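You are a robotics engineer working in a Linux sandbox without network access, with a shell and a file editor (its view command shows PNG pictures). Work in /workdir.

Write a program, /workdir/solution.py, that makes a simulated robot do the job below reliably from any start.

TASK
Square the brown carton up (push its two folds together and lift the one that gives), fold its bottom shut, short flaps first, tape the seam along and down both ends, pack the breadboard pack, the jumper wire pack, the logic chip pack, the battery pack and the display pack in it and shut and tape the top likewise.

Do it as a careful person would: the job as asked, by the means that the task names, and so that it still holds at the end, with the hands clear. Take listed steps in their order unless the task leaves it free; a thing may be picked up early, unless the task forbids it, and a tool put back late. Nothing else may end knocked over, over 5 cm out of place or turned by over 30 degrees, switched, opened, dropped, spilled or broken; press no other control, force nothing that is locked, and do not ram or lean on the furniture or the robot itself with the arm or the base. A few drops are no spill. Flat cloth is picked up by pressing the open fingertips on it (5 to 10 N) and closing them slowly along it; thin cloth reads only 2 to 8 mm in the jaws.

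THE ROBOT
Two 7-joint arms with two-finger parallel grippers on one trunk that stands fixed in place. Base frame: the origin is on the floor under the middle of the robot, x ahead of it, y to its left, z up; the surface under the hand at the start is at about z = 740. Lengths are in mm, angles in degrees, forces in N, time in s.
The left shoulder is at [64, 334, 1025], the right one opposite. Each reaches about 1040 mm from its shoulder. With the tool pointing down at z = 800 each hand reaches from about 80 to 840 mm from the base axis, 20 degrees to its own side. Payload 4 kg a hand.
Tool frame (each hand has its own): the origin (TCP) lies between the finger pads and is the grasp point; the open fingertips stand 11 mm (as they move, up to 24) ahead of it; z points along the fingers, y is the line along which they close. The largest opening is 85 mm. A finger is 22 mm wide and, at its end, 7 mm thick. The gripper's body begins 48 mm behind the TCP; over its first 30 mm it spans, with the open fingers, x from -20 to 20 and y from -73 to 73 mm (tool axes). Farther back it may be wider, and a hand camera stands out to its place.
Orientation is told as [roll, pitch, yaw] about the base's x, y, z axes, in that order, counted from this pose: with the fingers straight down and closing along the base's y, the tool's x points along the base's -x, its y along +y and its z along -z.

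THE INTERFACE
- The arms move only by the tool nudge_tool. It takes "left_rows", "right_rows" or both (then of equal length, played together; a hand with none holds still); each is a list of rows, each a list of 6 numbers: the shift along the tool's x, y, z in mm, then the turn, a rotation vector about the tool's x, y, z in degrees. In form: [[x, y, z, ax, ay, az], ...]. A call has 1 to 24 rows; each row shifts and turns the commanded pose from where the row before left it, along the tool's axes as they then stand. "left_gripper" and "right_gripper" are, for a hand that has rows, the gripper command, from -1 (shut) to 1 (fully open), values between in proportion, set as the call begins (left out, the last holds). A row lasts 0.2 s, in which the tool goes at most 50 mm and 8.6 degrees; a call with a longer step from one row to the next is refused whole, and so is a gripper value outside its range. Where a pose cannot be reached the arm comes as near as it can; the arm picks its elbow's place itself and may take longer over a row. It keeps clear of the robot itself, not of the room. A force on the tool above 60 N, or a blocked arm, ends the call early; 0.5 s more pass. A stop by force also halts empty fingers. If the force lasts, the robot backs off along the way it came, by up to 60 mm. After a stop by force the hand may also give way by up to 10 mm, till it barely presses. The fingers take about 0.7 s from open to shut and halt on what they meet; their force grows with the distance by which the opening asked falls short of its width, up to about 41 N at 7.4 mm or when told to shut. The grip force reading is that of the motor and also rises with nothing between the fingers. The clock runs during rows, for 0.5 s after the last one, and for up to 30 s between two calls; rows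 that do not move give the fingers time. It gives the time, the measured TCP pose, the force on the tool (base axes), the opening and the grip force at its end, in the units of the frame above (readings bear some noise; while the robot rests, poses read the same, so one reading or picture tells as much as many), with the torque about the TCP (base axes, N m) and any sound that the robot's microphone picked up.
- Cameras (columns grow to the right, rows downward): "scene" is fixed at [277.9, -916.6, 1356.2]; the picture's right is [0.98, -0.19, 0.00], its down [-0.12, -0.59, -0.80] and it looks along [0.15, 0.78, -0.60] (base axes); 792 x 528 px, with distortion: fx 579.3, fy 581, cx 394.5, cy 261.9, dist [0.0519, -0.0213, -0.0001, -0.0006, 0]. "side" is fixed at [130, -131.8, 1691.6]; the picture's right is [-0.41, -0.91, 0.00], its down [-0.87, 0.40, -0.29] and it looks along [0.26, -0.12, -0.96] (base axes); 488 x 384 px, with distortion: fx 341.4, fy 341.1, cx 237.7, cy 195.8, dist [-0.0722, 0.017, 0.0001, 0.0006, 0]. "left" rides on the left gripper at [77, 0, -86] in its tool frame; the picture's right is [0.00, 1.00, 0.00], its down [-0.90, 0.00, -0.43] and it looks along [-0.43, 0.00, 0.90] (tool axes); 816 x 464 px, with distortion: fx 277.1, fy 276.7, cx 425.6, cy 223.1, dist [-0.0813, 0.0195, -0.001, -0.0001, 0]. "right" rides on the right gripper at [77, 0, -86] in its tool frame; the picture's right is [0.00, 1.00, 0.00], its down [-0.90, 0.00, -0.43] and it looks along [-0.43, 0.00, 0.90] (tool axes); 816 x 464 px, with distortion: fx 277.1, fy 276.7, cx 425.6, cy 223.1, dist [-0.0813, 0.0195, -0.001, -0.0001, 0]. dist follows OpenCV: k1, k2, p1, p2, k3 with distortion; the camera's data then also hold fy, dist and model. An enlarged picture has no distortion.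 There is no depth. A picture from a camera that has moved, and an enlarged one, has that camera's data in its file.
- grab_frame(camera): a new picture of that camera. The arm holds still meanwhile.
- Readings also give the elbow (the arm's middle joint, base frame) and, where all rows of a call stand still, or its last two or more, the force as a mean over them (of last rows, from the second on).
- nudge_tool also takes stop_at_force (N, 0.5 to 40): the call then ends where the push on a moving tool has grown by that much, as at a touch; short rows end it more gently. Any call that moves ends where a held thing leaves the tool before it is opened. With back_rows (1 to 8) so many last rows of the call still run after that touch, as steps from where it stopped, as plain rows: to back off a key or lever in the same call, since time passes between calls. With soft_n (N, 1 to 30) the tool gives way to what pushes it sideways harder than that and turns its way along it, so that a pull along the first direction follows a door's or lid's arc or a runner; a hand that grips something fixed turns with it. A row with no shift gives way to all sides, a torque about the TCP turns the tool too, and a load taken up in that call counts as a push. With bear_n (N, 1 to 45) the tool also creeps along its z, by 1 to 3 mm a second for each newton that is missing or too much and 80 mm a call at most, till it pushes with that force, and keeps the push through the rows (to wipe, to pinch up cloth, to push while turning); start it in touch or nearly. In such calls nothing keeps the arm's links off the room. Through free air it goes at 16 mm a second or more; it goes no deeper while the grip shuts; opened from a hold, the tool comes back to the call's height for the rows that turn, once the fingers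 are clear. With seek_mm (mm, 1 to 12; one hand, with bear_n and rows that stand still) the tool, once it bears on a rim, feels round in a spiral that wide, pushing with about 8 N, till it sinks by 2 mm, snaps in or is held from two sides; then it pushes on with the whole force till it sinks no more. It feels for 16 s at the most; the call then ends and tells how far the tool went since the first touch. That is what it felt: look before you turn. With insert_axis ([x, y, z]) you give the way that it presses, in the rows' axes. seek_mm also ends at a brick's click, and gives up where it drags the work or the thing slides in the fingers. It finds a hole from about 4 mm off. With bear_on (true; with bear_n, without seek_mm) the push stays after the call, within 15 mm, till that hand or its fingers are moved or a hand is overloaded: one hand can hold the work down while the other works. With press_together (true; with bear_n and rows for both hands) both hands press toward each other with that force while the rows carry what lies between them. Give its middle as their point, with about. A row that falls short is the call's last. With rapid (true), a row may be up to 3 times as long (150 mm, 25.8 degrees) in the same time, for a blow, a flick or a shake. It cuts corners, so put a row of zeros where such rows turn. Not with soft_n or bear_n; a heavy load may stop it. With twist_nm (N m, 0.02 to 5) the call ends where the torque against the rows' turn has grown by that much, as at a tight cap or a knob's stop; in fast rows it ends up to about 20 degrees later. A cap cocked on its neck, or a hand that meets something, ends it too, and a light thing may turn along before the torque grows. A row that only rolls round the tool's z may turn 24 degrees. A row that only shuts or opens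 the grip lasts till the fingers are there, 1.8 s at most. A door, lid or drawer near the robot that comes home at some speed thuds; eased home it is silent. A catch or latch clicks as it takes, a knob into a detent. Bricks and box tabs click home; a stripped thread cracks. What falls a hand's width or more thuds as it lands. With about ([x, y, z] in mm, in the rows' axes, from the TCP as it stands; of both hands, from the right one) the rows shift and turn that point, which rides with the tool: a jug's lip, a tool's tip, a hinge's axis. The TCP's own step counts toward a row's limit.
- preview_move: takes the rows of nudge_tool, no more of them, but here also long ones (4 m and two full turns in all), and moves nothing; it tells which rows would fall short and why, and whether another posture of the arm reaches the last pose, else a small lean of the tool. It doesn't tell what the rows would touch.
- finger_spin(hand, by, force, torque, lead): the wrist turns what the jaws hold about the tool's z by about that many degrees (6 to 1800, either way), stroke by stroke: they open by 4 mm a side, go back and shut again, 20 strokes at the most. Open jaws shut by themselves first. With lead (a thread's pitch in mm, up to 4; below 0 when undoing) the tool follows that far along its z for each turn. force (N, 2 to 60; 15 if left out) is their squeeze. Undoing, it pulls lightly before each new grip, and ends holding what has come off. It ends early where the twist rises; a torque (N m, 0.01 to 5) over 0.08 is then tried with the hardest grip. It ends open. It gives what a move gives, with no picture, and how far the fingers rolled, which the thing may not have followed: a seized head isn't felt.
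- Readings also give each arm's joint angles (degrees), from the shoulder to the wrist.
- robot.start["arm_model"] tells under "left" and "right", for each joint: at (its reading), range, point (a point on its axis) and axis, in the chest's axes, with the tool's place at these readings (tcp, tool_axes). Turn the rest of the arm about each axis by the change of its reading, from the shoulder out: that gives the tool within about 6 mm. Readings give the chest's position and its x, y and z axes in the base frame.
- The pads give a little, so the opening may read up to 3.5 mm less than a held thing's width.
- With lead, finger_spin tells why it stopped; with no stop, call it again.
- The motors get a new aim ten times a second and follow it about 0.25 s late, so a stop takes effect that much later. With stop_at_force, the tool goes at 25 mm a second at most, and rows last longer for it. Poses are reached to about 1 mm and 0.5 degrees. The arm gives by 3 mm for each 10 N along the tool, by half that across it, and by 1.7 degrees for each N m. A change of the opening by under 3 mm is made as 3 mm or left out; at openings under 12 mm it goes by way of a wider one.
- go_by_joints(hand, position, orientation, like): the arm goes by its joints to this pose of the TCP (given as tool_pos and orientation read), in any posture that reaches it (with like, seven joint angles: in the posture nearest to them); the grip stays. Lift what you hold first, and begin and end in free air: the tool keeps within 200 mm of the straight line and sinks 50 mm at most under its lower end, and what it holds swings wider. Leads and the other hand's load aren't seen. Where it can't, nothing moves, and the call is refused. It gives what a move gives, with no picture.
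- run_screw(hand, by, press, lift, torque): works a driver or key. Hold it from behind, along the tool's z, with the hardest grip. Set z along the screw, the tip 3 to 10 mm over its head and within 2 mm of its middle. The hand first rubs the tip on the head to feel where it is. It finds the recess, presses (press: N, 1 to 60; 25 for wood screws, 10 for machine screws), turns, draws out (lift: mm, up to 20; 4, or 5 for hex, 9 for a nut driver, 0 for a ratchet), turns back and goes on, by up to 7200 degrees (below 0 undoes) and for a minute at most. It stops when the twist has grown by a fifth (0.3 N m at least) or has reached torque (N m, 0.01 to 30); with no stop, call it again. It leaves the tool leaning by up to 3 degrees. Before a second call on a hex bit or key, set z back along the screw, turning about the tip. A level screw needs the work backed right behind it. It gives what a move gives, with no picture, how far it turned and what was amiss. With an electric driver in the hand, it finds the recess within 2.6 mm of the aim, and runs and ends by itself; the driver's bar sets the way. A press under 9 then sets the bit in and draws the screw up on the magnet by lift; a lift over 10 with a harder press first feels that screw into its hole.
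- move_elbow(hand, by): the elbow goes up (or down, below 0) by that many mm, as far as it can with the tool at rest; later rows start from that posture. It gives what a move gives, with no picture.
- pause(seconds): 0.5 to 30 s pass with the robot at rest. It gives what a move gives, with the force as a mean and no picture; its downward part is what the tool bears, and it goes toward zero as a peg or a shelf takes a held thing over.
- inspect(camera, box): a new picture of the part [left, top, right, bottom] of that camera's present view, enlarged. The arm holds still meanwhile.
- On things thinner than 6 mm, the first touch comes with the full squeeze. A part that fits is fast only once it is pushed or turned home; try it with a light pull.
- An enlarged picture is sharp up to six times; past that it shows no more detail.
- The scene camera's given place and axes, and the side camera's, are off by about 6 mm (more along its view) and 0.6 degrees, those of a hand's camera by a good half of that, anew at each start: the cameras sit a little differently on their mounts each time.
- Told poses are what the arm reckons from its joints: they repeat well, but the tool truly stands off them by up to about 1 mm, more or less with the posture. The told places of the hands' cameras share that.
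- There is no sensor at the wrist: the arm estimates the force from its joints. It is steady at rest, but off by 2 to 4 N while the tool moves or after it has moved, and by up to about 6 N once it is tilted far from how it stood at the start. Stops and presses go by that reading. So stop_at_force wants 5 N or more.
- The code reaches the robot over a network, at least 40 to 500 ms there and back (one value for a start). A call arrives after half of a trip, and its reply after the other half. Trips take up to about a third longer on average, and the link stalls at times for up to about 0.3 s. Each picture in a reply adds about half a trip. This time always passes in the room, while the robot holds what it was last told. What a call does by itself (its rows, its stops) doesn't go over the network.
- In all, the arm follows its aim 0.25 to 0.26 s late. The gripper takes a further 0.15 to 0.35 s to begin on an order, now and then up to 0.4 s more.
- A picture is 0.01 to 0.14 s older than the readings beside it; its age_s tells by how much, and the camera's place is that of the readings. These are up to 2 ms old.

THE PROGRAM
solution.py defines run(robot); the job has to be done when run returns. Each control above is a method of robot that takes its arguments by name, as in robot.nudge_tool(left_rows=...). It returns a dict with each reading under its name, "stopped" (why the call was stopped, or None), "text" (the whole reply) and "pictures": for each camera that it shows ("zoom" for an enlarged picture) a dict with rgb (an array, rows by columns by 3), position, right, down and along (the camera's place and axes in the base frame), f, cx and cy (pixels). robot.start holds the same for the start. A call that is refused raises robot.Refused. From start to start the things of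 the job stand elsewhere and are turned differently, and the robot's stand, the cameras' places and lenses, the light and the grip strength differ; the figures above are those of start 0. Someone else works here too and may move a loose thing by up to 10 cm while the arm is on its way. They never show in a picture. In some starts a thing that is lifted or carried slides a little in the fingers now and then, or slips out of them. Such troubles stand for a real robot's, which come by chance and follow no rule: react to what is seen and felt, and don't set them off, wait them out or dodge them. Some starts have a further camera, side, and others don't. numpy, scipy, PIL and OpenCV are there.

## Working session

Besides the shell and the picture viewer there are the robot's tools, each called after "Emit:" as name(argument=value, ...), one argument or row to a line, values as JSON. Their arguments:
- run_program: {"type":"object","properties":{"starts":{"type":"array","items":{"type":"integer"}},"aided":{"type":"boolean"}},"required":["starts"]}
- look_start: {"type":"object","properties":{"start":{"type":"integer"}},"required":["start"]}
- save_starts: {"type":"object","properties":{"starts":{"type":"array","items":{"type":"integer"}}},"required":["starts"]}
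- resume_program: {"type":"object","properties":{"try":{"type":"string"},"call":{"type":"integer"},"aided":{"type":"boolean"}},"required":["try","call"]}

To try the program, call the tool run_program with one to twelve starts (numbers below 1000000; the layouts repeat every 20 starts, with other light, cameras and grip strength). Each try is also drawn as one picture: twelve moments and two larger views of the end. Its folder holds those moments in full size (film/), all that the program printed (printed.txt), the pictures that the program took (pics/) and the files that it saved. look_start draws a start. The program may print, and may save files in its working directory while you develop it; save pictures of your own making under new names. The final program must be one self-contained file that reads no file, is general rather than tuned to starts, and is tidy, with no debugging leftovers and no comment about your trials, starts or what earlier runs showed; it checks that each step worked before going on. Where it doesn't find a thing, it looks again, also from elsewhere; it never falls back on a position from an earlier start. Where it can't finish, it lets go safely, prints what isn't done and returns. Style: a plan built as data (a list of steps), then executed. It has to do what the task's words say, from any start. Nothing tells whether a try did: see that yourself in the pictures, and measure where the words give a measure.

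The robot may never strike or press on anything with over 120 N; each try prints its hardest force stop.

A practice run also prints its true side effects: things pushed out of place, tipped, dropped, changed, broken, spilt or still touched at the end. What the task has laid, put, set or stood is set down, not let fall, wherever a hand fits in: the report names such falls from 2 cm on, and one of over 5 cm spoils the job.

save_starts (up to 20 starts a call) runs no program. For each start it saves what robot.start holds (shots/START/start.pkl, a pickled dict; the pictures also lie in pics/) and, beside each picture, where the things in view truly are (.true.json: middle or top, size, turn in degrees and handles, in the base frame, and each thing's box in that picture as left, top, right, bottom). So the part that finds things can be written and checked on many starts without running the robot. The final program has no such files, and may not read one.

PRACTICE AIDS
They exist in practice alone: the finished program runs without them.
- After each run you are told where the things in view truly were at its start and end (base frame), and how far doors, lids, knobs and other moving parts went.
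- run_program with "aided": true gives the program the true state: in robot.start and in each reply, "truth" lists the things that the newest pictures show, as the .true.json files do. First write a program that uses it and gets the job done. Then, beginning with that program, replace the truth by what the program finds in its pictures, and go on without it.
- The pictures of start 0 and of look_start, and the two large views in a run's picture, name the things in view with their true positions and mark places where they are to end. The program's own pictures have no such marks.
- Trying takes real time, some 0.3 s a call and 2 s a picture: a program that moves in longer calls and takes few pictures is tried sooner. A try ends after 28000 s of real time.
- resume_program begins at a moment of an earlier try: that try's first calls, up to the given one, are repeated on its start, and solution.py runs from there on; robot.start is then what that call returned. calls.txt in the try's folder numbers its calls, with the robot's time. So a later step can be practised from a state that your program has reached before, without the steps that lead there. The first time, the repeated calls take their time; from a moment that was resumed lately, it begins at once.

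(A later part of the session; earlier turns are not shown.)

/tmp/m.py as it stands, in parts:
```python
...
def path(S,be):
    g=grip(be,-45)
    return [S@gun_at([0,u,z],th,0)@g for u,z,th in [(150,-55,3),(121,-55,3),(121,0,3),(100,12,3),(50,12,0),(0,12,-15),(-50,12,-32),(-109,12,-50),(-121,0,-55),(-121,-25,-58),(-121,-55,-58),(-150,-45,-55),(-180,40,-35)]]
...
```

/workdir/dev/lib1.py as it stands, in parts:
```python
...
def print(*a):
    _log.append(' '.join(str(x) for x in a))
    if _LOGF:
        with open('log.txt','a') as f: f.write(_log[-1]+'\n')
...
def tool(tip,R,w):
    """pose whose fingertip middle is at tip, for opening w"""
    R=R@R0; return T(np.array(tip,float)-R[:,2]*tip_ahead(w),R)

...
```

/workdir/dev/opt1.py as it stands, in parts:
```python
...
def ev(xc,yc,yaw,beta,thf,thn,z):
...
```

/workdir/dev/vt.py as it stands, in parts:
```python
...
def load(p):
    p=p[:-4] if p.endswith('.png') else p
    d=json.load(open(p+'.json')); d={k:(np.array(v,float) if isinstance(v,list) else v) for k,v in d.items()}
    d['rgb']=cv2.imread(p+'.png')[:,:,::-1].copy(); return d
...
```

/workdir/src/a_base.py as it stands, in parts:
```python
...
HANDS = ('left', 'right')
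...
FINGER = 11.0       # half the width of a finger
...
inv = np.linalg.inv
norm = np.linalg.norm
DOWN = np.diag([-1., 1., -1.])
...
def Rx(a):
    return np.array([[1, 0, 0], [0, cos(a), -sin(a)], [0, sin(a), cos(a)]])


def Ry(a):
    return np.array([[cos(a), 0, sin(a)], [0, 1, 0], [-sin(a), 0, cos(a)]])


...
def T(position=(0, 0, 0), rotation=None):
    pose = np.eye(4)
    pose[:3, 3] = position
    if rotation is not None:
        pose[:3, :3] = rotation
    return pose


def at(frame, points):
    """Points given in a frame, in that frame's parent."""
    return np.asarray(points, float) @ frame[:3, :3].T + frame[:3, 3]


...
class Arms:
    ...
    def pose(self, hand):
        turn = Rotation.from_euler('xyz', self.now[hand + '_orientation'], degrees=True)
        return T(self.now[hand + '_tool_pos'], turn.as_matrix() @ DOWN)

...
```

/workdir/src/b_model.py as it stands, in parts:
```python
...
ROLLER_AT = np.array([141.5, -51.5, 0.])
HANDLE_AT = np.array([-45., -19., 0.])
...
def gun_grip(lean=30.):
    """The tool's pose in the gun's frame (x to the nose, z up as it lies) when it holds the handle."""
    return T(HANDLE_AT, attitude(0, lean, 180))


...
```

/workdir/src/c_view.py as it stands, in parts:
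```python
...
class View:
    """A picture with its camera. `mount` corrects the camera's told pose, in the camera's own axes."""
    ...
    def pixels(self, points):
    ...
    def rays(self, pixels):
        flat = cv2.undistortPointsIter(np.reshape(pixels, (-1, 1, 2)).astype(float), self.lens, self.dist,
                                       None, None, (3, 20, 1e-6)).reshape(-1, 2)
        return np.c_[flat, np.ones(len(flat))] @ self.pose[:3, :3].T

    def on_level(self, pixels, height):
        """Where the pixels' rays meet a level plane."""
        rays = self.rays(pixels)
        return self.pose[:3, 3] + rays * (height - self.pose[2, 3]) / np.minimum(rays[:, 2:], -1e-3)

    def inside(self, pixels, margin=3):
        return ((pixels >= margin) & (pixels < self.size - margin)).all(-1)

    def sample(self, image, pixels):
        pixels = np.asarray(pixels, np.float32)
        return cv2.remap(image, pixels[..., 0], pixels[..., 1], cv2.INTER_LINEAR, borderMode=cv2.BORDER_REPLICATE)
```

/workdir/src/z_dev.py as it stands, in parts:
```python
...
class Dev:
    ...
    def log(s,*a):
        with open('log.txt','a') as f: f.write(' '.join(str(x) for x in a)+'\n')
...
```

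View /workdir/view/a.png

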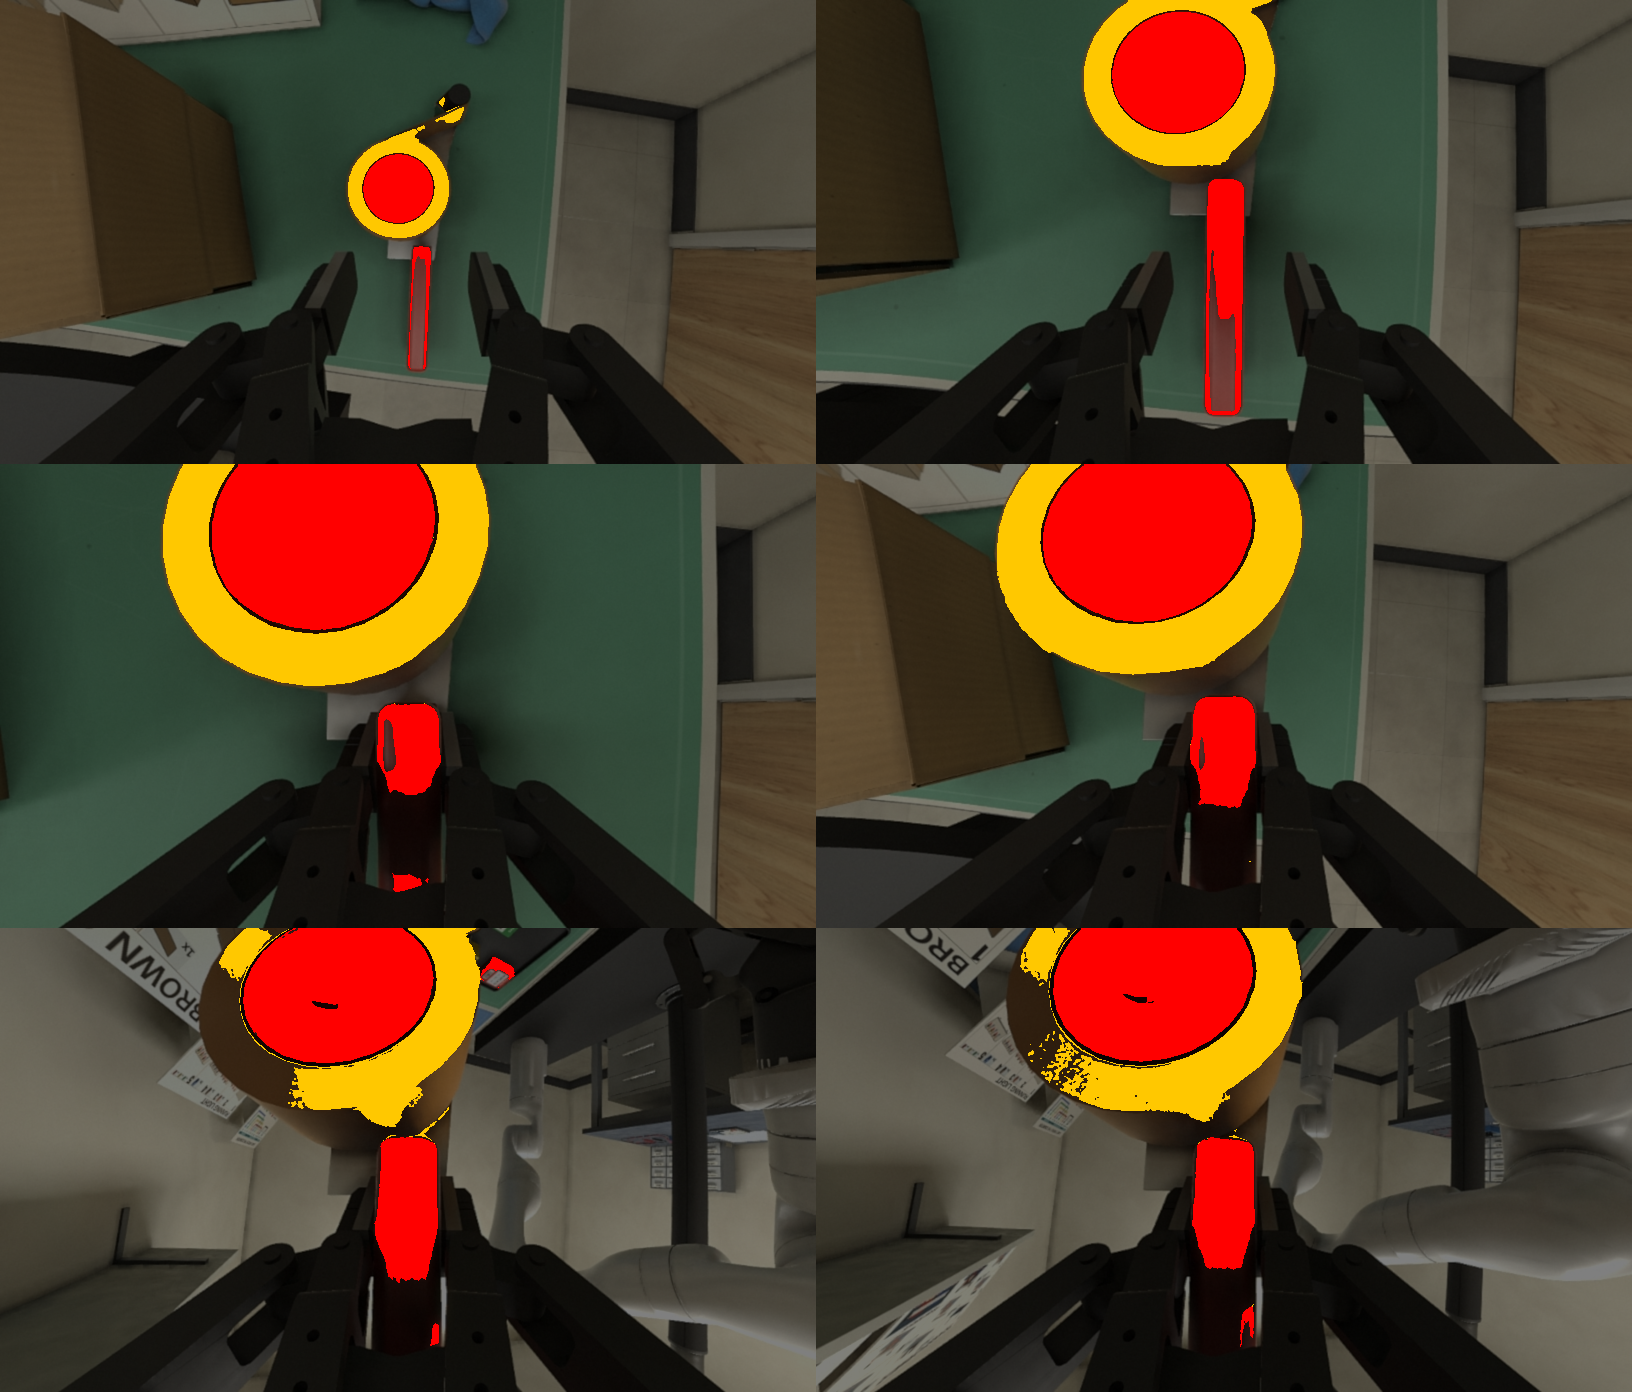

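```bash
cd /workdir; cat > /tmp/g2.py <<'EOF'
import sys; sys.path.insert(0,'/workdir/dev')
exec(open('src/a_base.py').read()); exec(open('src/b_model.py').read()); exec(open('src/c_view.py').read())
from vt import load
np.set_printoptions(precision=2,suppress=True,linewidth=170)
def V(p): return View(load(p))
vs=[V('runs/032_start17/pics/%d_right'%n) for n in (134,136,140,142)]+[V('runs/040_start17/pics/%d_right'%n) for n in (194,204)]
def blobs(v):
    s=v.smooth; r,g,b=s[...,0],s[...,1],s[...,2]
    red=((g<0.5*r)&(b<0.45*r)&(r>35)&(g-b<0.17*r)).astype(np.uint8)
    red=cv2.morphologyEx(red,cv2.MORPH_OPEN,np.ones((5,5),np.uint8))
    cs,_=cv2.findContours(red,cv2.RETR_EXTERNAL,cv2.CHAIN_APPROX_NONE)
    return sorted(cs,key=cv2.contourArea)[::-1]
def ring(v):
    c=blobs(v)[0][:,0].astype(float); m=c.mean(0); c=c[v.inside(c,8)][::3]
    n=(c-m)/norm(c-m,axis=1)[:,None]; t=np.arange(-6,6.01,.25)
    prof=v.sample(v.smooth[...,0],c[:,None]+n[:,None]*t[:,None])
    k=prof.argmin(1); ok=(k>4)&(k<len(t)-4)
    return (c+n*t[k][:,None])[ok]
rs=[ring(v) for v in vs]
def res(p,show=False):
    o=[]
    for v,c in zip(vs[:3],rs[:3]):
        P=View.on_level(v,c,p[2]); o.append(norm(P[:,:2]-p[:2],axis=1)-p[3])
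    return np.concatenate(o)
s=least_squares(res,[440,-508,795,36],loss='soft_l1',f_scale=.3); print(s.x,np.std(s.fun))
for v,c in zip(vs[:3],rs[:3]):
    for z in (790,794,798):
        f=least_squares(lambda p: norm(v.on_level(c,z)[:,:2]-p[:2],axis=1)-p[2],[440,-508,36],loss='soft_l1',f_scale=.3); print(z,f.x,np.std(f.fun).round(3),v.pose[:3,3])
R=s.x[3]
for v,c in zip(vs[2:],rs[2:]):
    cam=T([77,0,-86],np.array([[0,1,0],[-.9,0,-.43],[-.43,0,.9]]).T); cam[:3,:3]=Rotation.from_matrix(cam[:3,:3]).as_matrix()
    G=cam@inv(v.pose); rays=v.rays(c)@G[:3,:3].T; o=cam[:3,3]
    g0=inv(gun_grip(30))
    def f(p):
        H=g0@T(HANDLE_AT)@T([p[0],p[1],p[2]],Ry(p[3])@Rx(p[4]))@T(-HANDLE_AT)@T([37,7,s.x[2]-769]); Hi=inv(H)
        r=rays@Hi[:3,:3].T; oo=at(Hi,o); P=oo+r*(-oo[2]/r[:,2:]); return norm(P[:,:2],axis=1)-R
    q=least_squares(f,np.zeros(5),loss='soft_l1',f_scale=.2); p=q.x
    D=T(HANDLE_AT)@T([p[0],p[1],p[2]],Ry(p[3])@Rx(p[4]))@T(-HANDLE_AT)
    print(p,np.std(q.fun).round(3),'roller',at(D,ROLLER_AT)-ROLLER_AT,'hub',at(D,[37,7,26])-[37,7,26])
EOF
./py /tmp/g2.py
```

```text
[ 442.43 -498.14  798.37   37.5 ] 0.7260840178513353
790 [ 443.13 -496.13   38.2 ] 0.222 [ 386.4 -532.7 1080.8]
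794 [ 442.35 -496.64   37.68] 0.219 [ 386.4 -532.7 1080.8]
798 [ 441.57 -497.14   37.15] 0.216 [ 386.4 -532.7 1080.8]
790 [ 448.22 -495.     39.61] 0.148 [ 349.7 -541.6  941.5]
794 [ 445.62 -496.23   38.56] 0.145 [ 349.7 -541.6  941.5]
798 [ 443.02 -497.46   37.52] 0.141 [ 349.7 -541.6  941.5]
790 [ 448.62 -494.91   41.77] 0.117 [ 384.7 -538.7  881.5]
794 [ 445.83 -496.83   39.94] 0.112 [ 384.7 -538.7  881.5]
798 [ 443.04 -498.74   38.12] 0.107 [ 384.7 -538.7  881.5]
[ 2.94  8.29  1.09 -0.17  0.51] 0.09 roller [2.94 8.29 1.37] hub [2.86 8.06 1.57]
[4.49 7.5  2.09 4.74 0.11] 0.102 roller [  3.85   7.5  -13.38] hub [ 6.36  7.45 -4.73]
[11.41  7.98  1.89 10.52 -0.25] 0.113 roller [  8.3    7.98 -32.02] hub [ 14.76   8.09 -13.63]
[12.08  7.08  1.55  6.77  0.2 ] 0.09 roller [ 10.77   7.08 -20.53] hub [14.59  6.98 -8.2 ]
```

```bash
cd /workdir
cat > /tmp/g3.py <<'EOF'
import sys,pickle; sys.path.insert(0,'/workdir/dev')
exec(open('src/a_base.py').read()); exec(open('src/b_model.py').read()); exec(open('src/c_view.py').read())
np.set_printoptions(precision=2,suppress=True,linewidth=170)
out=[]
for n in range(20):
    s=pickle.load(open('shots/%d/start.pkl'%n,'rb'))
    for h in HANDS:
        v=View(s['pictures'][h]); tool=T(s[h+'_tool_pos'],Rotation.from_euler('xyz',s[h+'_orientation'],degrees=True).as_matrix()@DOWN)
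        c=inv(tool)@v.told
        if n in(0,1,17): print(n,h,c[:3,3],c[:3,2],v.lens[0,0],v.lens[:2,2],v.size,s[h+'_opening'])
        if n<8:
            im=cv2.resize(v.rgb[:,:,::-1],None,fx=2,fy=2,interpolation=cv2.INTER_CUBIC)
            P=[[x,y,11] for x in(-11,11) for y in(-49.5,-42.5,42.5,49.5)]
            for p in v.pixels(at(tool,P)): cv2.circle(im,(int(2*p[0]+.5),int(2*p[1]+.5)),2,(0,0,255),-1)
            u,w=(2*v.pixels(at(tool,[0,0,11]))[0]).astype(int)
            out.append(im[w-70:w+130,u-400:u+400])
cv2.imwrite('view/a.png',np.vstack([np.hstack(out[i:i+2]) for i in range(0,12,2)]))
EOF
./py /tmp/g3.py
```

```text
0 left [ 77.9   -0.56 -86.  ] [-0.43 -0.    0.9 ] 277.1 [425.6 223.1] [816 464] 85.1
0 right [ 77.2   0.3 -85.8] [-0.43 -0.    0.9 ] 277.1 [425.6 223.1] [816 464] 85.1
1 left [ 75.4   0.3 -85.9] [-0.43 -0.    0.9 ] 277.1 [425.6 223.1] [816 464] 85.2
1 right [ 76.3  -0.4 -85.5] [-0.43 -0.    0.9 ] 277.1 [425.6 223.1] [816 464] 85.2
17 left [ 78.05  -0.55 -85.96] [-0.43  0.    0.9 ] 277.1 [425.6 223.1] [816 464] 85.3
17 right [ 77.5   0.2 -85.5] [-0.43 -0.    0.9 ] 277.1 [425.6 223.1] [816 464] 85.3
```

View /workdir/view/a.png

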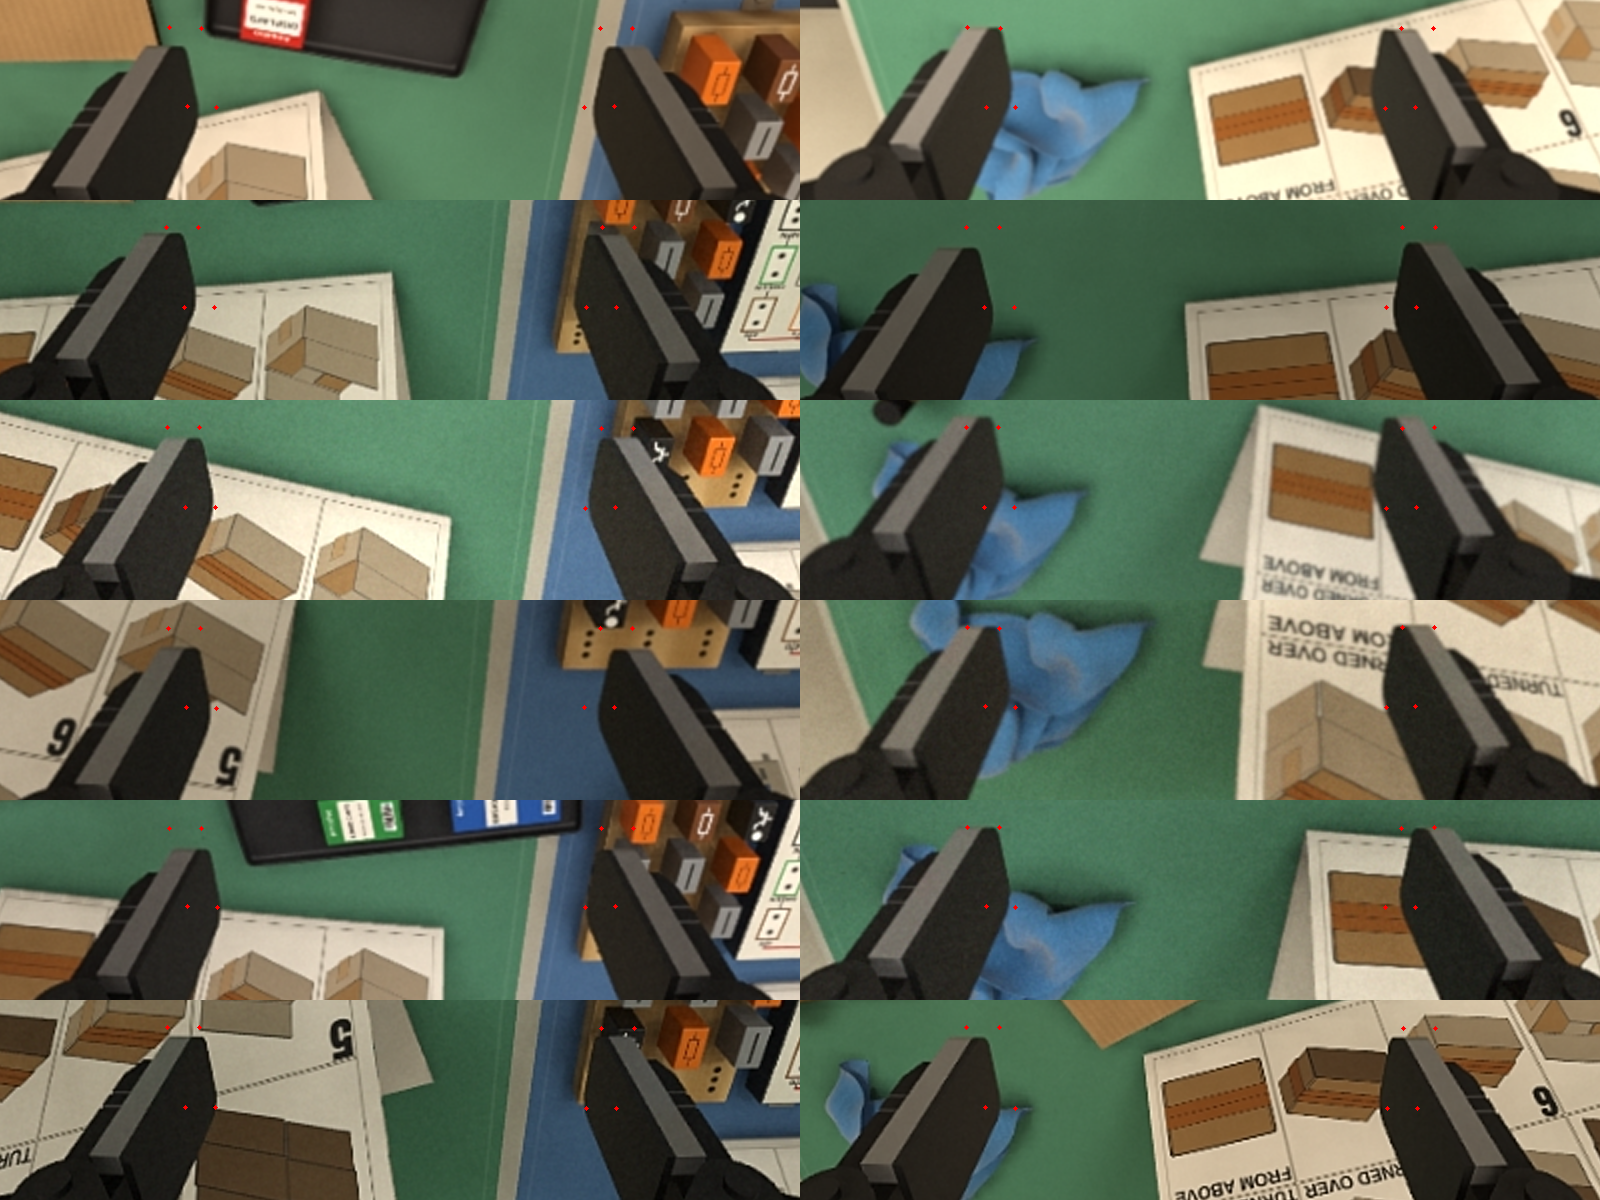

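```bash
cd /workdir; cat >> src/c_view.py <<'EOF'

    def edges(self, image, points, beyond, reach):
        """Where the image falls most steeply on the way from each point toward its partner in `beyond`.

        Returns the pixels found, the directions of search and the steepness there.
        """
        start = self.pixels(points)
        way = self.pixels(beyond) - start
        way /= np.maximum(norm(way, axis=1, keepdims=True), 1e-9)
        steps = np.arange(-reach - 1, reach + 1.01, 0.5)
        profile = self.sample(image, start[:, None] + way[:, None] * steps[:, None])
        fall = profile[:, :-2] - profile[:, 2:]
        best, rows = fall[:, 1:-1].argmax(1) + 1, np.arange(len(start))
        before, peak, after = (fall[rows, best + k] for k in (-1, 0, 1))
        between = np.clip((after - before) / np.maximum(2 * (2 * peak - before - after), 1e-9), -1, 1)
        found = start + way * (steps[best + 1] + 0.5 * between)[:, None]
        return found, way, np.where(self.inside(found) & self.inside(start), peak, 0)


def fit_outline(view, image, outline, start, reaches, least, spread):
    """Fit the numbers of a model so that its outline lies on the image's falling edges.

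    outline(numbers) gives points on the edges and points just beyond them; spread tells how far each
    number may be expected from its start. Returns the numbers and the share of the outline that fits.
    """
    numbers = start = np.array(start, float)
    for reach in reaches:
        found, way, steepness = view.edges(image, *outline(numbers), reach)
        seen = steepness > least

        def misses(trial):
            off = ((view.pixels(outline(trial)[0]) - found) * way).sum(1)
            return np.r_[off[seen], (trial - start) / spread]

        result = least_squares(misses, numbers, loss='cauchy', f_scale=max(0.4, reach / 8), max_nfev=25)
        numbers = result.x
    return numbers, (abs(result.fun[:seen.sum()]) < 1.2).sum() / len(seen)


def line(a, b, out, count):
    """Points along an edge, and points just beyond it."""
    points = np.linspace(a, b, count)
    return points, points + 0.3 * np.asarray(out, float)


def joined(lines):
    return tuple(np.concatenate(part) for part in zip(*lines))
EOF
cat > /tmp/g4.py <<'EOF'
import sys,pickle; sys.path.insert(0,'/workdir/dev')
exec(open('src/a_base.py').read()); exec(open('src/b_model.py').read()); exec(open('src/c_view.py').read())
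np.set_printoptions(precision=2,suppress=True,linewidth=170)
def calib(v,tool,w,z0=-26.,t=7.,free=False):
    light=np.log(v.smooth.sum(2)+20)
    def outline(p):
        tt=t+(p[3] if free else 0); L=[]
        for s in(-1,1):
            i,o=s*w/2,s*(w/2+tt)
            L+=[line([11,i,z0+2],[11,i,4],[0,-s,0],20),line([11,o,z0+1.5],[11,o,z0+12],[0,s,0],10),line([11,i+1.5*s,z0],[11,o-1.5*s,z0],[0,0,-1],10)]
        return [at(tool,x+p[:3]) for x in joined(L)]
    g=np.arange(-9,9.1,1.5); G=np.stack(np.meshgrid(g,g,g),-1).reshape(-1,3)
    P,Q=outline(np.zeros(4)); d=(Q-P)/.3*1.5; sh=G@tool[:3,:3].T
    sc=sum(sg*v.sample(light,v.pixels(P+sg*-d+sh[:,None]).reshape(len(G),-1,2)) for sg in(1,-1)); sc=np.clip(sc,-1,.5).mean(1)
    p0=np.r_[G[sc.argmax()],0]
    p,q=fit_outline(v,light,outline,p0,(5,3,2),.04,np.array([10,10,10,3]))
    return p,q,sc.max(),outline(p)[0]
out=[];R=[]
for n in range(20):
    s=pickle.load(open('shots/%d/start.pkl'%n,'rb'))
    for h in HANDS:
        v=View(s['pictures'][h]); tool=T(s[h+'_tool_pos'],Rotation.from_euler('xyz',s[h+'_orientation'],degrees=True).as_matrix()@DOWN)
        p,q,sc,P=calib(v,tool,85.,free=True); R.append(np.r_[p,q,sc,(inv(tool)@v.told)[:3,3]])
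        if n<4:
            im=cv2.resize(v.rgb[:,:,::-1],None,fx=2,fy=2,interpolation=cv2.INTER_CUBIC)
            for p in v.pixels(P): cv2.circle(im,(int(2*p[0]+1),int(2*p[1]+1)),1,(0,0,255),-1)
            u,w=(2*v.pixels(at(tool,[0,0,11]))[0]).astype(int)
            out.append(im[w-50:w+150,u-400:u+400])
R=np.array(R); print(R[::2][:,:6].T); print(R[1::2][:,:6].T); print(R.mean(0),R.std(0)); print(R[34:36])
cv2.imwrite('view/a.png',np.vstack([np.hstack(out[i:i+2]) for i in range(0,6,2)]))
EOF
./py /tmp/g4.py
```

```text
[[  5.17   2.98   3.06   2.97  -0.69   1.52   1.34   4.55   0.47   5.26   5.52   4.06   6.43   6.54  -2.17  -1.06   0.81   1.42   3.45   5.46]
 [ -1.2   -3.52   0.09   0.59   0.45  -0.13  -0.91  -0.23   4.81  -1.07  -6.05   4.4   -3.75   0.04   2.1   -2.45   1.2   -1.73   1.14  -1.91]
 [ -8.65  -2.57  -2.34  -6.78  -1.37   0.03   0.58 -11.27  -3.58  -5.78  -5.11 -10.46  -3.96  -4.45   3.35  -0.92   4.08   0.6   -4.7   -6.35]
 [ -1.84  -1.86  -1.86  -1.77  -1.76  -1.88  -1.47  -1.85  -1.84  -1.78  -1.81  -1.74  -1.76  -1.74  -1.78  -1.66  -1.72  -1.68  -1.91  -1.7 ]
 [  1.     0.91   1.     0.91   1.     1.     1.     1.     0.93   1.     0.93   0.84   0.82   1.     1.     1.     0.99   0.93   0.88   0.88]
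 [  0.49   0.47   0.49   0.47   0.44   0.5    0.41   0.48   0.5    0.44   0.5    0.5    0.37   0.5    0.43   0.39   0.44   0.5    0.49   0.48]]
[[ 1.21  5.    4.12  4.67  5.91  3.86  1.19  1.32  2.51  1.58  3.02 -0.47  3.27  6.09 -0.74  3.41  2.11  8.68  1.58  3.62]
 [-2.19 -1.43 -2.79 -1.11  0.65 -2.64 -4.   -3.34  1.44 -1.68  0.54  3.35  3.3  -1.93 -0.08  1.46  2.77 -5.74  1.87  0.39]
 [ 2.95 -9.46  1.69 -0.61 -6.54 -2.97 -2.84 -1.5  -7.86  2.33 -6.66 -1.82  1.02 -4.48  0.66  0.04  2.82 -6.86 -6.79 -0.47]
 [-1.64 -1.84 -1.52 -1.62 -1.89 -1.9  -1.82 -1.75 -1.84 -1.76 -1.62 -1.9  -1.6  -1.87 -1.72 -1.6  -1.46 -1.72 -1.88 -1.55]
 [ 0.97  0.9   1.    0.91  0.88  1.    1.    0.91  1.    1.    0.88  1.    0.85  1.    1.    1.    0.88  1.    1.    0.82]
 [ 0.41  0.5   0.5   0.47  0.41  0.5   0.46  0.45  0.5   0.5   0.47  0.5   0.46  0.39  0.5   0.5   0.5   0.49  0.5   0.49]]
[  2.97  -0.48  -2.93  -1.75   0.95   0.47  76.83  -0.09 -85.82] [2.37 2.49 3.97 0.12 0.06 0.04 0.75 0.7  0.27]
[[  1.42  -1.73   0.6   -1.68   0.93   0.5   78.05  -0.55 -85.96]
 [  8.68  -5.74  -6.86  -1.72   1.     0.49  77.5    0.2  -85.5 ]]
```

View /workdir/view/a.png

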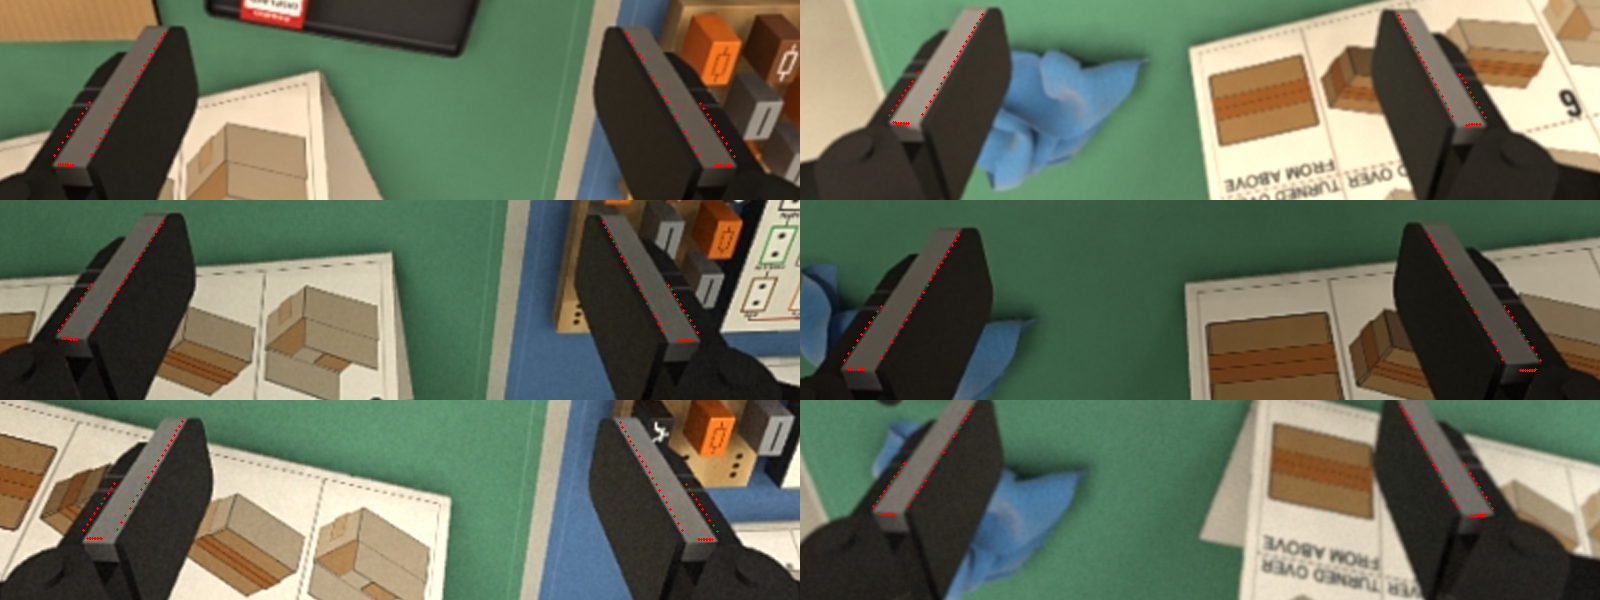

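```bash
cd /workdir; cat > /tmp/g5.py <<'EOF'
exec(open('/tmp/g4.py').read().split('def calib')[0])
def calib(v,tool,w):
    light=np.log(v.smooth.sum(2)+20)
    def outline(p):
        L=[]
        for s in(-1,1):
            i,o=s*(w/2+1.75),s*(w/2+7)
            L+=[line([11,i,-24],[11,i,4],[0,-s,0],20),line([11,o,-25],[11,o,-14],[0,s,0],10),line([11,i+1.2*s,-26.5],[11,o-1.2*s,-26.5],[0,0,-1],10)]
        return [at(tool,x+p[:3]) for x in joined(L)]
    g=np.arange(-12,12.1,1.5); G=np.stack(np.meshgrid(g,g,g),-1).reshape(-1,3)
    P,Q=outline(np.zeros(3)); d=(Q-P)/.3*1.5; sh=G@tool[:3,:3].T
    sc=sum(sg*v.sample(light,v.pixels(P+sg*-d+sh[:,None]).reshape(len(G),-1,2)) for sg in(1,-1)); sc=np.clip(sc,-1,.5).mean(1)
    p,q=fit_outline(v,light,outline,G[sc.argmax()],(5,3,2),.04,10)
    zs=np.arange(-33,-20,.25)
    prof=np.mean([v.sample(light,v.pixels(at(tool,np.array([[11,y,z] for z in zs])+p))[None])[0] for y in(-47.5,-46.5,46.5,47.5)],0)
    return p,q,prof
R=[];PR=[]
for n in range(20):
    s=pickle.load(open('shots/%d/start.pkl'%n,'rb'))
    for h in HANDS:
        v=View(s['pictures'][h]); tool=T(s[h+'_tool_pos'],Rotation.from_euler('xyz',s[h+'_orientation'],degrees=True).as_matrix()@DOWN)
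        p,q,pr=calib(v,tool,85.); R.append(np.r_[p,q]); PR.append(pr)
R=np.array(R); print(R.mean(0),R.std(0),R[:,3].min(),R[34:36])
im=np.full((500,1060,3),255,np.uint8)
for pr in PR: cv2.polylines(im,[np.c_[np.arange(len(pr))*20,450-(pr-3.5)*150].astype(np.int32)],False,(0,0,0),1,cv2.LINE_AA)
cv2.imwrite('view/a.png',im)
EOF
./py /tmp/g5.py
```

```text
[ 0.19 -0.5   0.03  0.93] [2.59 2.58 4.17 0.08] 0.7 [[-2.05 -1.81  3.63  0.91]
 [ 7.28 -5.97 -4.24  0.88]]
```

View /workdir/view/a.png

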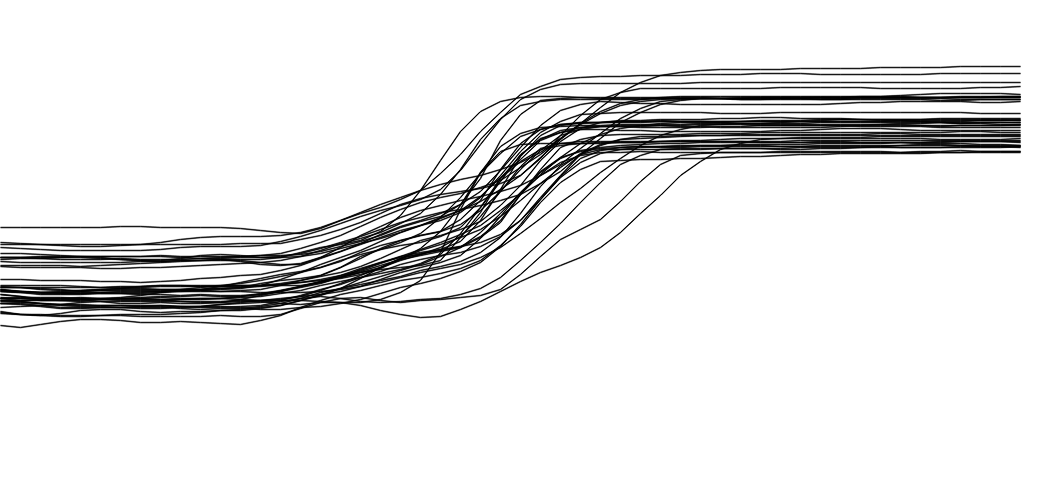

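```bash
cd /workdir; cat >> src/c_view.py <<'EOF'


def find_mount(picture, tool):
    """How a hand's camera sits off its told place, from the light strips on the sides of the open fingers."""
    view = View(picture)
    light = view.smooth.sum(2)

    def outline(shift):
        lines = []
        for side in (-1, 1):
            inner, outer = side * 44.25, side * 49.5
            lines += [line([FINGER, inner, -24], [FINGER, inner, 4], [0, -side, 0], 20),
                      line([FINGER, outer, -25], [FINGER, outer, -14], [0, side, 0], 10),
                      line([FINGER, inner + 1.2 * side, -26.5], [FINGER, outer - 1.2 * side, -26.5], [0, 0, -1], 14)]
        return [at(tool, points + shift) for points in joined(lines)]

    grid = np.mgrid[-12:12.1:1.5, -12:12.1:1.5, -15:15.1:1.5].reshape(3, -1).T
    points, beyond = outline(np.zeros(3))
    points = points + (grid @ tool[:3, :3].T)[:, None]
    inner, outer = (view.sample(light, view.pixels(points + sign * 5 * (beyond - outline(np.zeros(3))[0]))
                                .reshape(len(grid), -1, 2)) for sign in (-1, 1))
    best = np.clip(np.log((inner + 20) / (outer + 20)), -1, 0.5).mean(1).argmax()
    shift, share = fit_outline(view, light, outline, grid[best], (6, 5, 4, 3, 2), 0.02 * np.median(inner[best]), 10)
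    return T(view.told[:3, :3].T @ tool[:3, :3] @ -shift), share
EOF
cat > /tmp/g6.py <<'EOF'
exec(open('/tmp/g4.py').read().split('def calib')[0])
import time
R=[];t0=time.time()
for n in range(20):
    s=pickle.load(open('shots/%d/start.pkl'%n,'rb'))
    for h in HANDS:
        tool=T(s[h+'_tool_pos'],Rotation.from_euler('xyz',s[h+'_orientation'],degrees=True).as_matrix()@DOWN)
        m,q=find_mount(s['pictures'][h],tool); R.append(np.r_[m[:3,3],q])
R=np.array(R); print(R.mean(0),R.std(0),np.sort(R[:,3])[:5],R[34:36],(time.time()-t0)/40)
np.save('dev/mounts.npy',R.reshape(20,2,4))
src=open('/tmp/g2.py').read().split("from vt import load")[1].replace('View(load(p))','View(load(p),T(R[35,:3]))').replace('R=s.x[3]','RR=s.x[3]').replace('axis=1)-R\n','axis=1)-RR\n')
src=src.replace("G=cam@inv(v.pose)","cam[:3,3]=[77.5,.2,-85.5]; cam=cam@T(R[35,:3]); G=cam@inv(v.pose)")
from vt import load
exec(src)
EOF
./py /tmp/g6.py
```

```text
[0.5  0.49 0.12 0.97] [2.56 1.87 4.45 0.06] [0.83 0.84 0.84 0.84 0.85] [[ 1.79  1.04 -3.54  0.95]
 [ 5.86  4.63  7.06  0.98]] 0.16485928893089294
[ 438.95 -504.34  790.94   37.51] 0.691243734609021
790 [ 438.38 -503.39   37.23] 0.216 [ 383.09 -539.02 1073.4 ]
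794 [ 437.6  -503.89   36.7 ] 0.213 [ 383.09 -539.02 1073.4 ]
798 [ 436.82 -504.39   36.18] 0.21 [ 383.09 -539.02 1073.4 ]
790 [ 439.89 -503.5    37.68] 0.141 [ 346.16 -547.83  934.13]
794 [ 437.29 -504.73   36.63] 0.137 [ 346.16 -547.83  934.13]
798 [ 434.69 -505.96   35.59] 0.133 [ 346.16 -547.83  934.13]
790 [ 439.94 -504.67   38.4 ] 0.108 [ 381.17 -544.93  874.13]
794 [ 437.15 -506.59   36.58] 0.103 [ 381.17 -544.93  874.13]
798 [ 434.35 -508.5    34.75] 0.098 [ 381.17 -544.93  874.13]
[-0.45  2.17  0.93 -0.17  0.51] 0.09 roller [-0.45  2.17  1.2 ] hub [-0.53  1.94  1.4 ]
[1.74 1.43 1.89 4.74 0.11] 0.102 roller [  1.09   1.43 -13.58] hub [ 3.61  1.38 -4.92]
[ 9.4   1.96  1.6  10.52 -0.25] 0.113 roller [  6.29   1.96 -32.32] hub [ 12.75   2.07 -13.92]
[9.59 1.   1.33 6.77 0.2 ] 0.09 roller [  8.28   1.   -20.75] hub [12.09  0.9  -8.42]
```

```bash
cd /workdir
cat dev/opt1.py; cat dev/dry2.py; cat /tmp/i1.txt; cat dev/lay.py | head -40; sed -n 1,60p dev/col.py
```

```text
from lib1 import *
import col,builtins,itertools
print=builtins.print
G=col.gun(); G=np.vstack([G,[[-140,-19,0,16]]])
COLM=col.limb(np.array([64,-334,740.]),np.array([64,-334,1035.]),52,8)
def ev(xc,yc,yaw,beta,thf,thn,z):
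    S=T([xc,yc,z],Rz(yaw)); g=grip(beta,-45); out=[]
    for u,zz,th in ((140,20,0),(130,-55,thf),(121,0,thf*.7),(0,10,-15),(-110,5,thn),(-125,-55,thn)):
        Gp=S@gun_at([0,u,zz],th,0); P=Gp@g; s=sols('right',P)
        if s is None: out.append((-99,0)); continue
        Q,E,W=s; m=np.minimum(Q-LIM[:,0],LIM[:,1]-Q).min(2).max(1); m=np.minimum(m,(E[:,2]-880)/5); m[np.abs(np.degrees(SW))>95]=-99
        i=m.argmax(); A=col.put(G,Gp)
        gp=min(col.gap(A,COLM)[0],col.gap(A,col.limb(E[i],SH['right'],50,9))[0],col.gap(col.put(col.hand(22),P),COLM)[0])
        out.append((m[i],gp))
    o=np.array(out); return o[:3,0].min(),o[3:,0].min(),o[:,1].min()
for beta,thf in ((31,8),(31,22),(42,22)):
  print('beta',beta,'thf',thf)
  for xc,yc in ((360,-220),(360,-280),(400,-220),(400,-280),(450,-220),(450,-280)):
    print(xc,yc,'  '.join('%d:[%3.0f %3.0f %3.0f]'%(yaw,*np.min([ev(xc,yc,yaw,beta,thf,-60,z) for z in (836,909)],0)) for yaw in (-75,-68,-62,-56,-50,-44)))
"""dry2.py start [code]: run solution.py on an ideal robot"""
from dry import *
class Dry2(Dry): pass
def patch():
    old=Dry.nudge_tool
    def nt(s,**a):
        job=s.G['dev'].job; s.held=s.G['gun_grip'](31) if job.arms.holding['right']==22 else None
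        for k in a:
            if k.endswith('rows'):
                r=np.array(a[k]); assert len(r)<=24 and np.linalg.norm(r[:,:3],axis=1).max()<=50 and np.linalg.norm(r[:,3:],axis=1).max()<=8.6
        r=old(s,**a)
        for h in HANDS:
            if s.w[h]<1 and s.P[h][2,3]<800 or job.arms.holding[h] and s.w[h]<1: r[h+'_opening']=s.w[h]=s.G.get('DRYW',{}).get(h,22)
        return r
    Dry.nudge_tool=nt
patch()
os.makedirs('/tmp/dry',exist_ok=True); os.chdir('/tmp/dry'); open('log.txt','w')
rb=Dry(int(sys.argv[1])); G={'__name__':'sol'}; exec(open('/workdir/solution.py').read(),G); rb.G=G
if len(sys.argv)>2: exec(sys.argv[2])
G['run'](rb); print('t',rb.t,'calls',rb.n)
L=open('log.txt').read(); print(' '.join(' '.join(l.split()[:2]) for l in L.split('\n') if '|' in l)); print(L[L.find('TROUBLE'):] if 'TROUBLE' in L else '')
for h in HANDS:
    rb.P[h]=clamp_pose(T([442.5,-230,861]),SIDE[h],135,32,45,70); rb.q[h]=margin(h,rb.P[h],0)[1]
rb.start.update(rb.rep())
import json,glob,numpy as np,cv2
def things(i):
    d={}
    for f in glob.glob('/workdir/shots/%d/pics/*.true.json'%i):
        for t in json.load(open(f))['things']: d[t['name']]=t
    return d
if __name__=='__main__':
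    ims=[]
    for i in range(20):
        d=things(i); im=np.full((330,420,3),255,np.uint8)
        def px(p): return (int((350-p[1])*.36),int((850-p[0])*.4))
        def poly(c,yaw,pts,col):
            a=np.radians(yaw); R=np.array([[np.cos(a),-np.sin(a)],[np.sin(a),np.cos(a)]])
            cv2.polylines(im,[np.array([px(np.array(c[:2])+R@p) for p in pts])],True,col,1)
        for x in range(200,801,100): cv2.line(im,px((x,350)),px((x,-800)),(225,225,225)); cv2.putText(im,str(x),px((x,350)),0,.3,(0,0,0))
        for y in range(-700,301,100): cv2.line(im,px((850,y)),px((50,y)),(225,225,225)); cv2.putText(im,str(y),px((60,y+30)),0,.3,(0,0,0))
        for n,t in d.items():
            c=t.get('centre'); 
            if n=='brown carton': poly(c,t['yaw']+90,[(-122,106),(122,106),(122,-256),(-122,-256)],(20,80,150)); cv2.circle(im,px(c),2,(20,80,150),-1)
            elif n=='red tape gun': poly(c,t['yaw'],[(-153,-30),(-153,-8),(-17,-8),(0,45),(37,61),(75,45),(153,-50),(141,-63),(37,-47)],(0,0,255))
            elif 'brown carton' in n: pass
            elif c is not None and 'size' in t:
                s=t['size']; poly(c,t.get('yaw',0),[(-s[0]/2,-s[1]/2),(s[0]/2,-s[1]/2),(s[0]/2,s[1]/2),(-s[0]/2,s[1]/2)],(0,0,0) if 'tray' in n else (200,100,0) if 'pack' in n else (0,160,0))
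        poly((410,-210),0,[(-78,109),(78,109),(78,-109),(-78,-109)],(255,0,255))
        cv2.putText(im,str(i),(380,20),0,.6,(0,0,0)); ims.append(im)
    cv2.imwrite('/workdir/view/a.png',np.vstack([np.hstack(ims[k:k+4]) for k in range(0,20,4)]))
"""sphere models"""
from lib1 import *
def hand(w):
    S=[]; a=tip_ahead(w)
    for s in (1,-1):
        for z in (a-5,a-15,a-25):
            for x in (-6,6): S.append((x,s*(w/2+4),z,5))
        o=63+(75-63)*w/85
        for t in (0,.33,.66,1):
            for x in (-10,10): S.append((x,s*((w/2+12)*(1-t)+(o-10)*t),-22-48*t,10))
    for z in (-75,-100,-130): S.append((0,0,z,38))
    for y in (-8,8):
        for z in (-98,-115): S.append((-44,y,z,13))
    S.append((84,0,-102,22)); S.append((55,0,-110,12))
    for y in (-25,25): S.append((60,y,-155,25))
    for z in (-170,-205,-240,-275,-309): S.append((0,0,z,47))
    return np.array(S,float)
def gun():
    S=[]
    for a in range(0,360,30):
        for z in (-14,14): S.append((37+40*cos(a),7+40*sin(a),z,15))
    for z in (-16,0,14): S.append((141.5,-51.5,z,12.5))
    for t in (.25,.5,.75): S.append((141.5-70*t,-51.5+25*t,-20,10))
    for x in range(-140,-30,20): S.append((x,-19,0,14))
    return np.array(S,float)
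def put(S,P): return np.c_[S[:,:3]@P[:3,:3].T+P[:3,3],S[:,3]]
def limb(a,b,r,n=7): return np.array([list(a+(b-a)*t)+[r] for t in np.linspace(0,1,n)])
def gap(A,B):
    d=np.linalg.norm(A[:,None,:3]-B[None,:,:3],axis=2)-A[:,None,3]-B[None,:,3]; i,j=np.unravel_index(d.argmin(),d.shape); return d[i,j],A[i,:3],B[j,:3]
def arm(h,P,q,w):
    sg=SG[h]; a,b=np.radians(q[0]*sg[0]),np.radians(q[1]*sg[1]); E=SH[h]+L1*np.array([np.cos(a)*np.sin(b),np.sin(a)*np.sin(b),np.cos(b)]); W=P[:3,3]-L3*P[:3,2]
    return np.vstack([put(hand(w),P),limb(W,E,48),limb(E,SH[h],52)])
```

```bash
cd /workdir; cat > dev/opt2.py <<'EOF'
exec(open('dev/opt1.py').read().split('for beta,thf')[0])
for beta,thf,thn in ((37,10,-52),):
  for xc in (360,390,420,450,480):
    for yc in (-200,-240,-280,-320):
      o=[]
      for yaw in range(-90,-39,5):
        r=np.min([ev(xc,yc,yaw,b,thf,thn,z) for z in (836,909) for b in (34,41)],0); o.append('%3.0f'%min(r[0],r[1],r[2]/2) if min(r)>0 else '  %s'%'fnc'[int(np.argmin(r))])
      print(xc,yc,' '.join(o))
EOF
echo "         -90 -85 -80 -75 -70 -65 -60 -55 -50 -45 -40"; time ./py dev/opt2.py; ./py dev/lay.py
```

```text
         -90 -85 -80 -75 -70 -65 -60 -55 -50 -45 -40
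360 -200   c   c   c   c   c   c   c   c   2   9   6
360 -240   c   c   c   c   c   c   c   5  10   8   5
360 -280   c   c   c   c   c   c   6  11   8   5   2
360 -320   c   c   c   c   4   9  10   7   4   2   n
390 -200   c   c   c   c   c   c   c   c   6   3   f
390 -240   c   c   c   c   c   c   c   8   4   1   f
390 -280   c   c   c   c   c   2   8   5   2   f   f
390 -320   c   c   c   c   7   8   5   1   f   f   f
420 -200   c   c   c   c   c   c   c   2   f   f   f
420 -240   c   c   c   c   c   c   5   0   f   f   f
420 -280   c   c   c   c   c   6   1   f   f   f   f
420 -320   c   c   c   c   5   1   f   f   f   f   f
450 -200   c   c   n   n   c   c   f   f   f   f   f
450 -240   c   c   c   c   c   f   f   f   f   f   f
450 -280   c   c   c   c   2   f   f   f   f   f   f
450 -320   c   c   c   2   f   f   f   f   f   f   f
480 -200   n   n   n   n   f   f   f   f   f   f   f
480 -240   n   n   n   f   f   f   f   f   f   f   f
480 -280   n   n   c   f   f   f   f   f   f   f   f
480 -320   n   c   f   f   f   f   f   f   f   f   f
real	0m2.633s
user	0m2.712s
sys	0m0.060s
```

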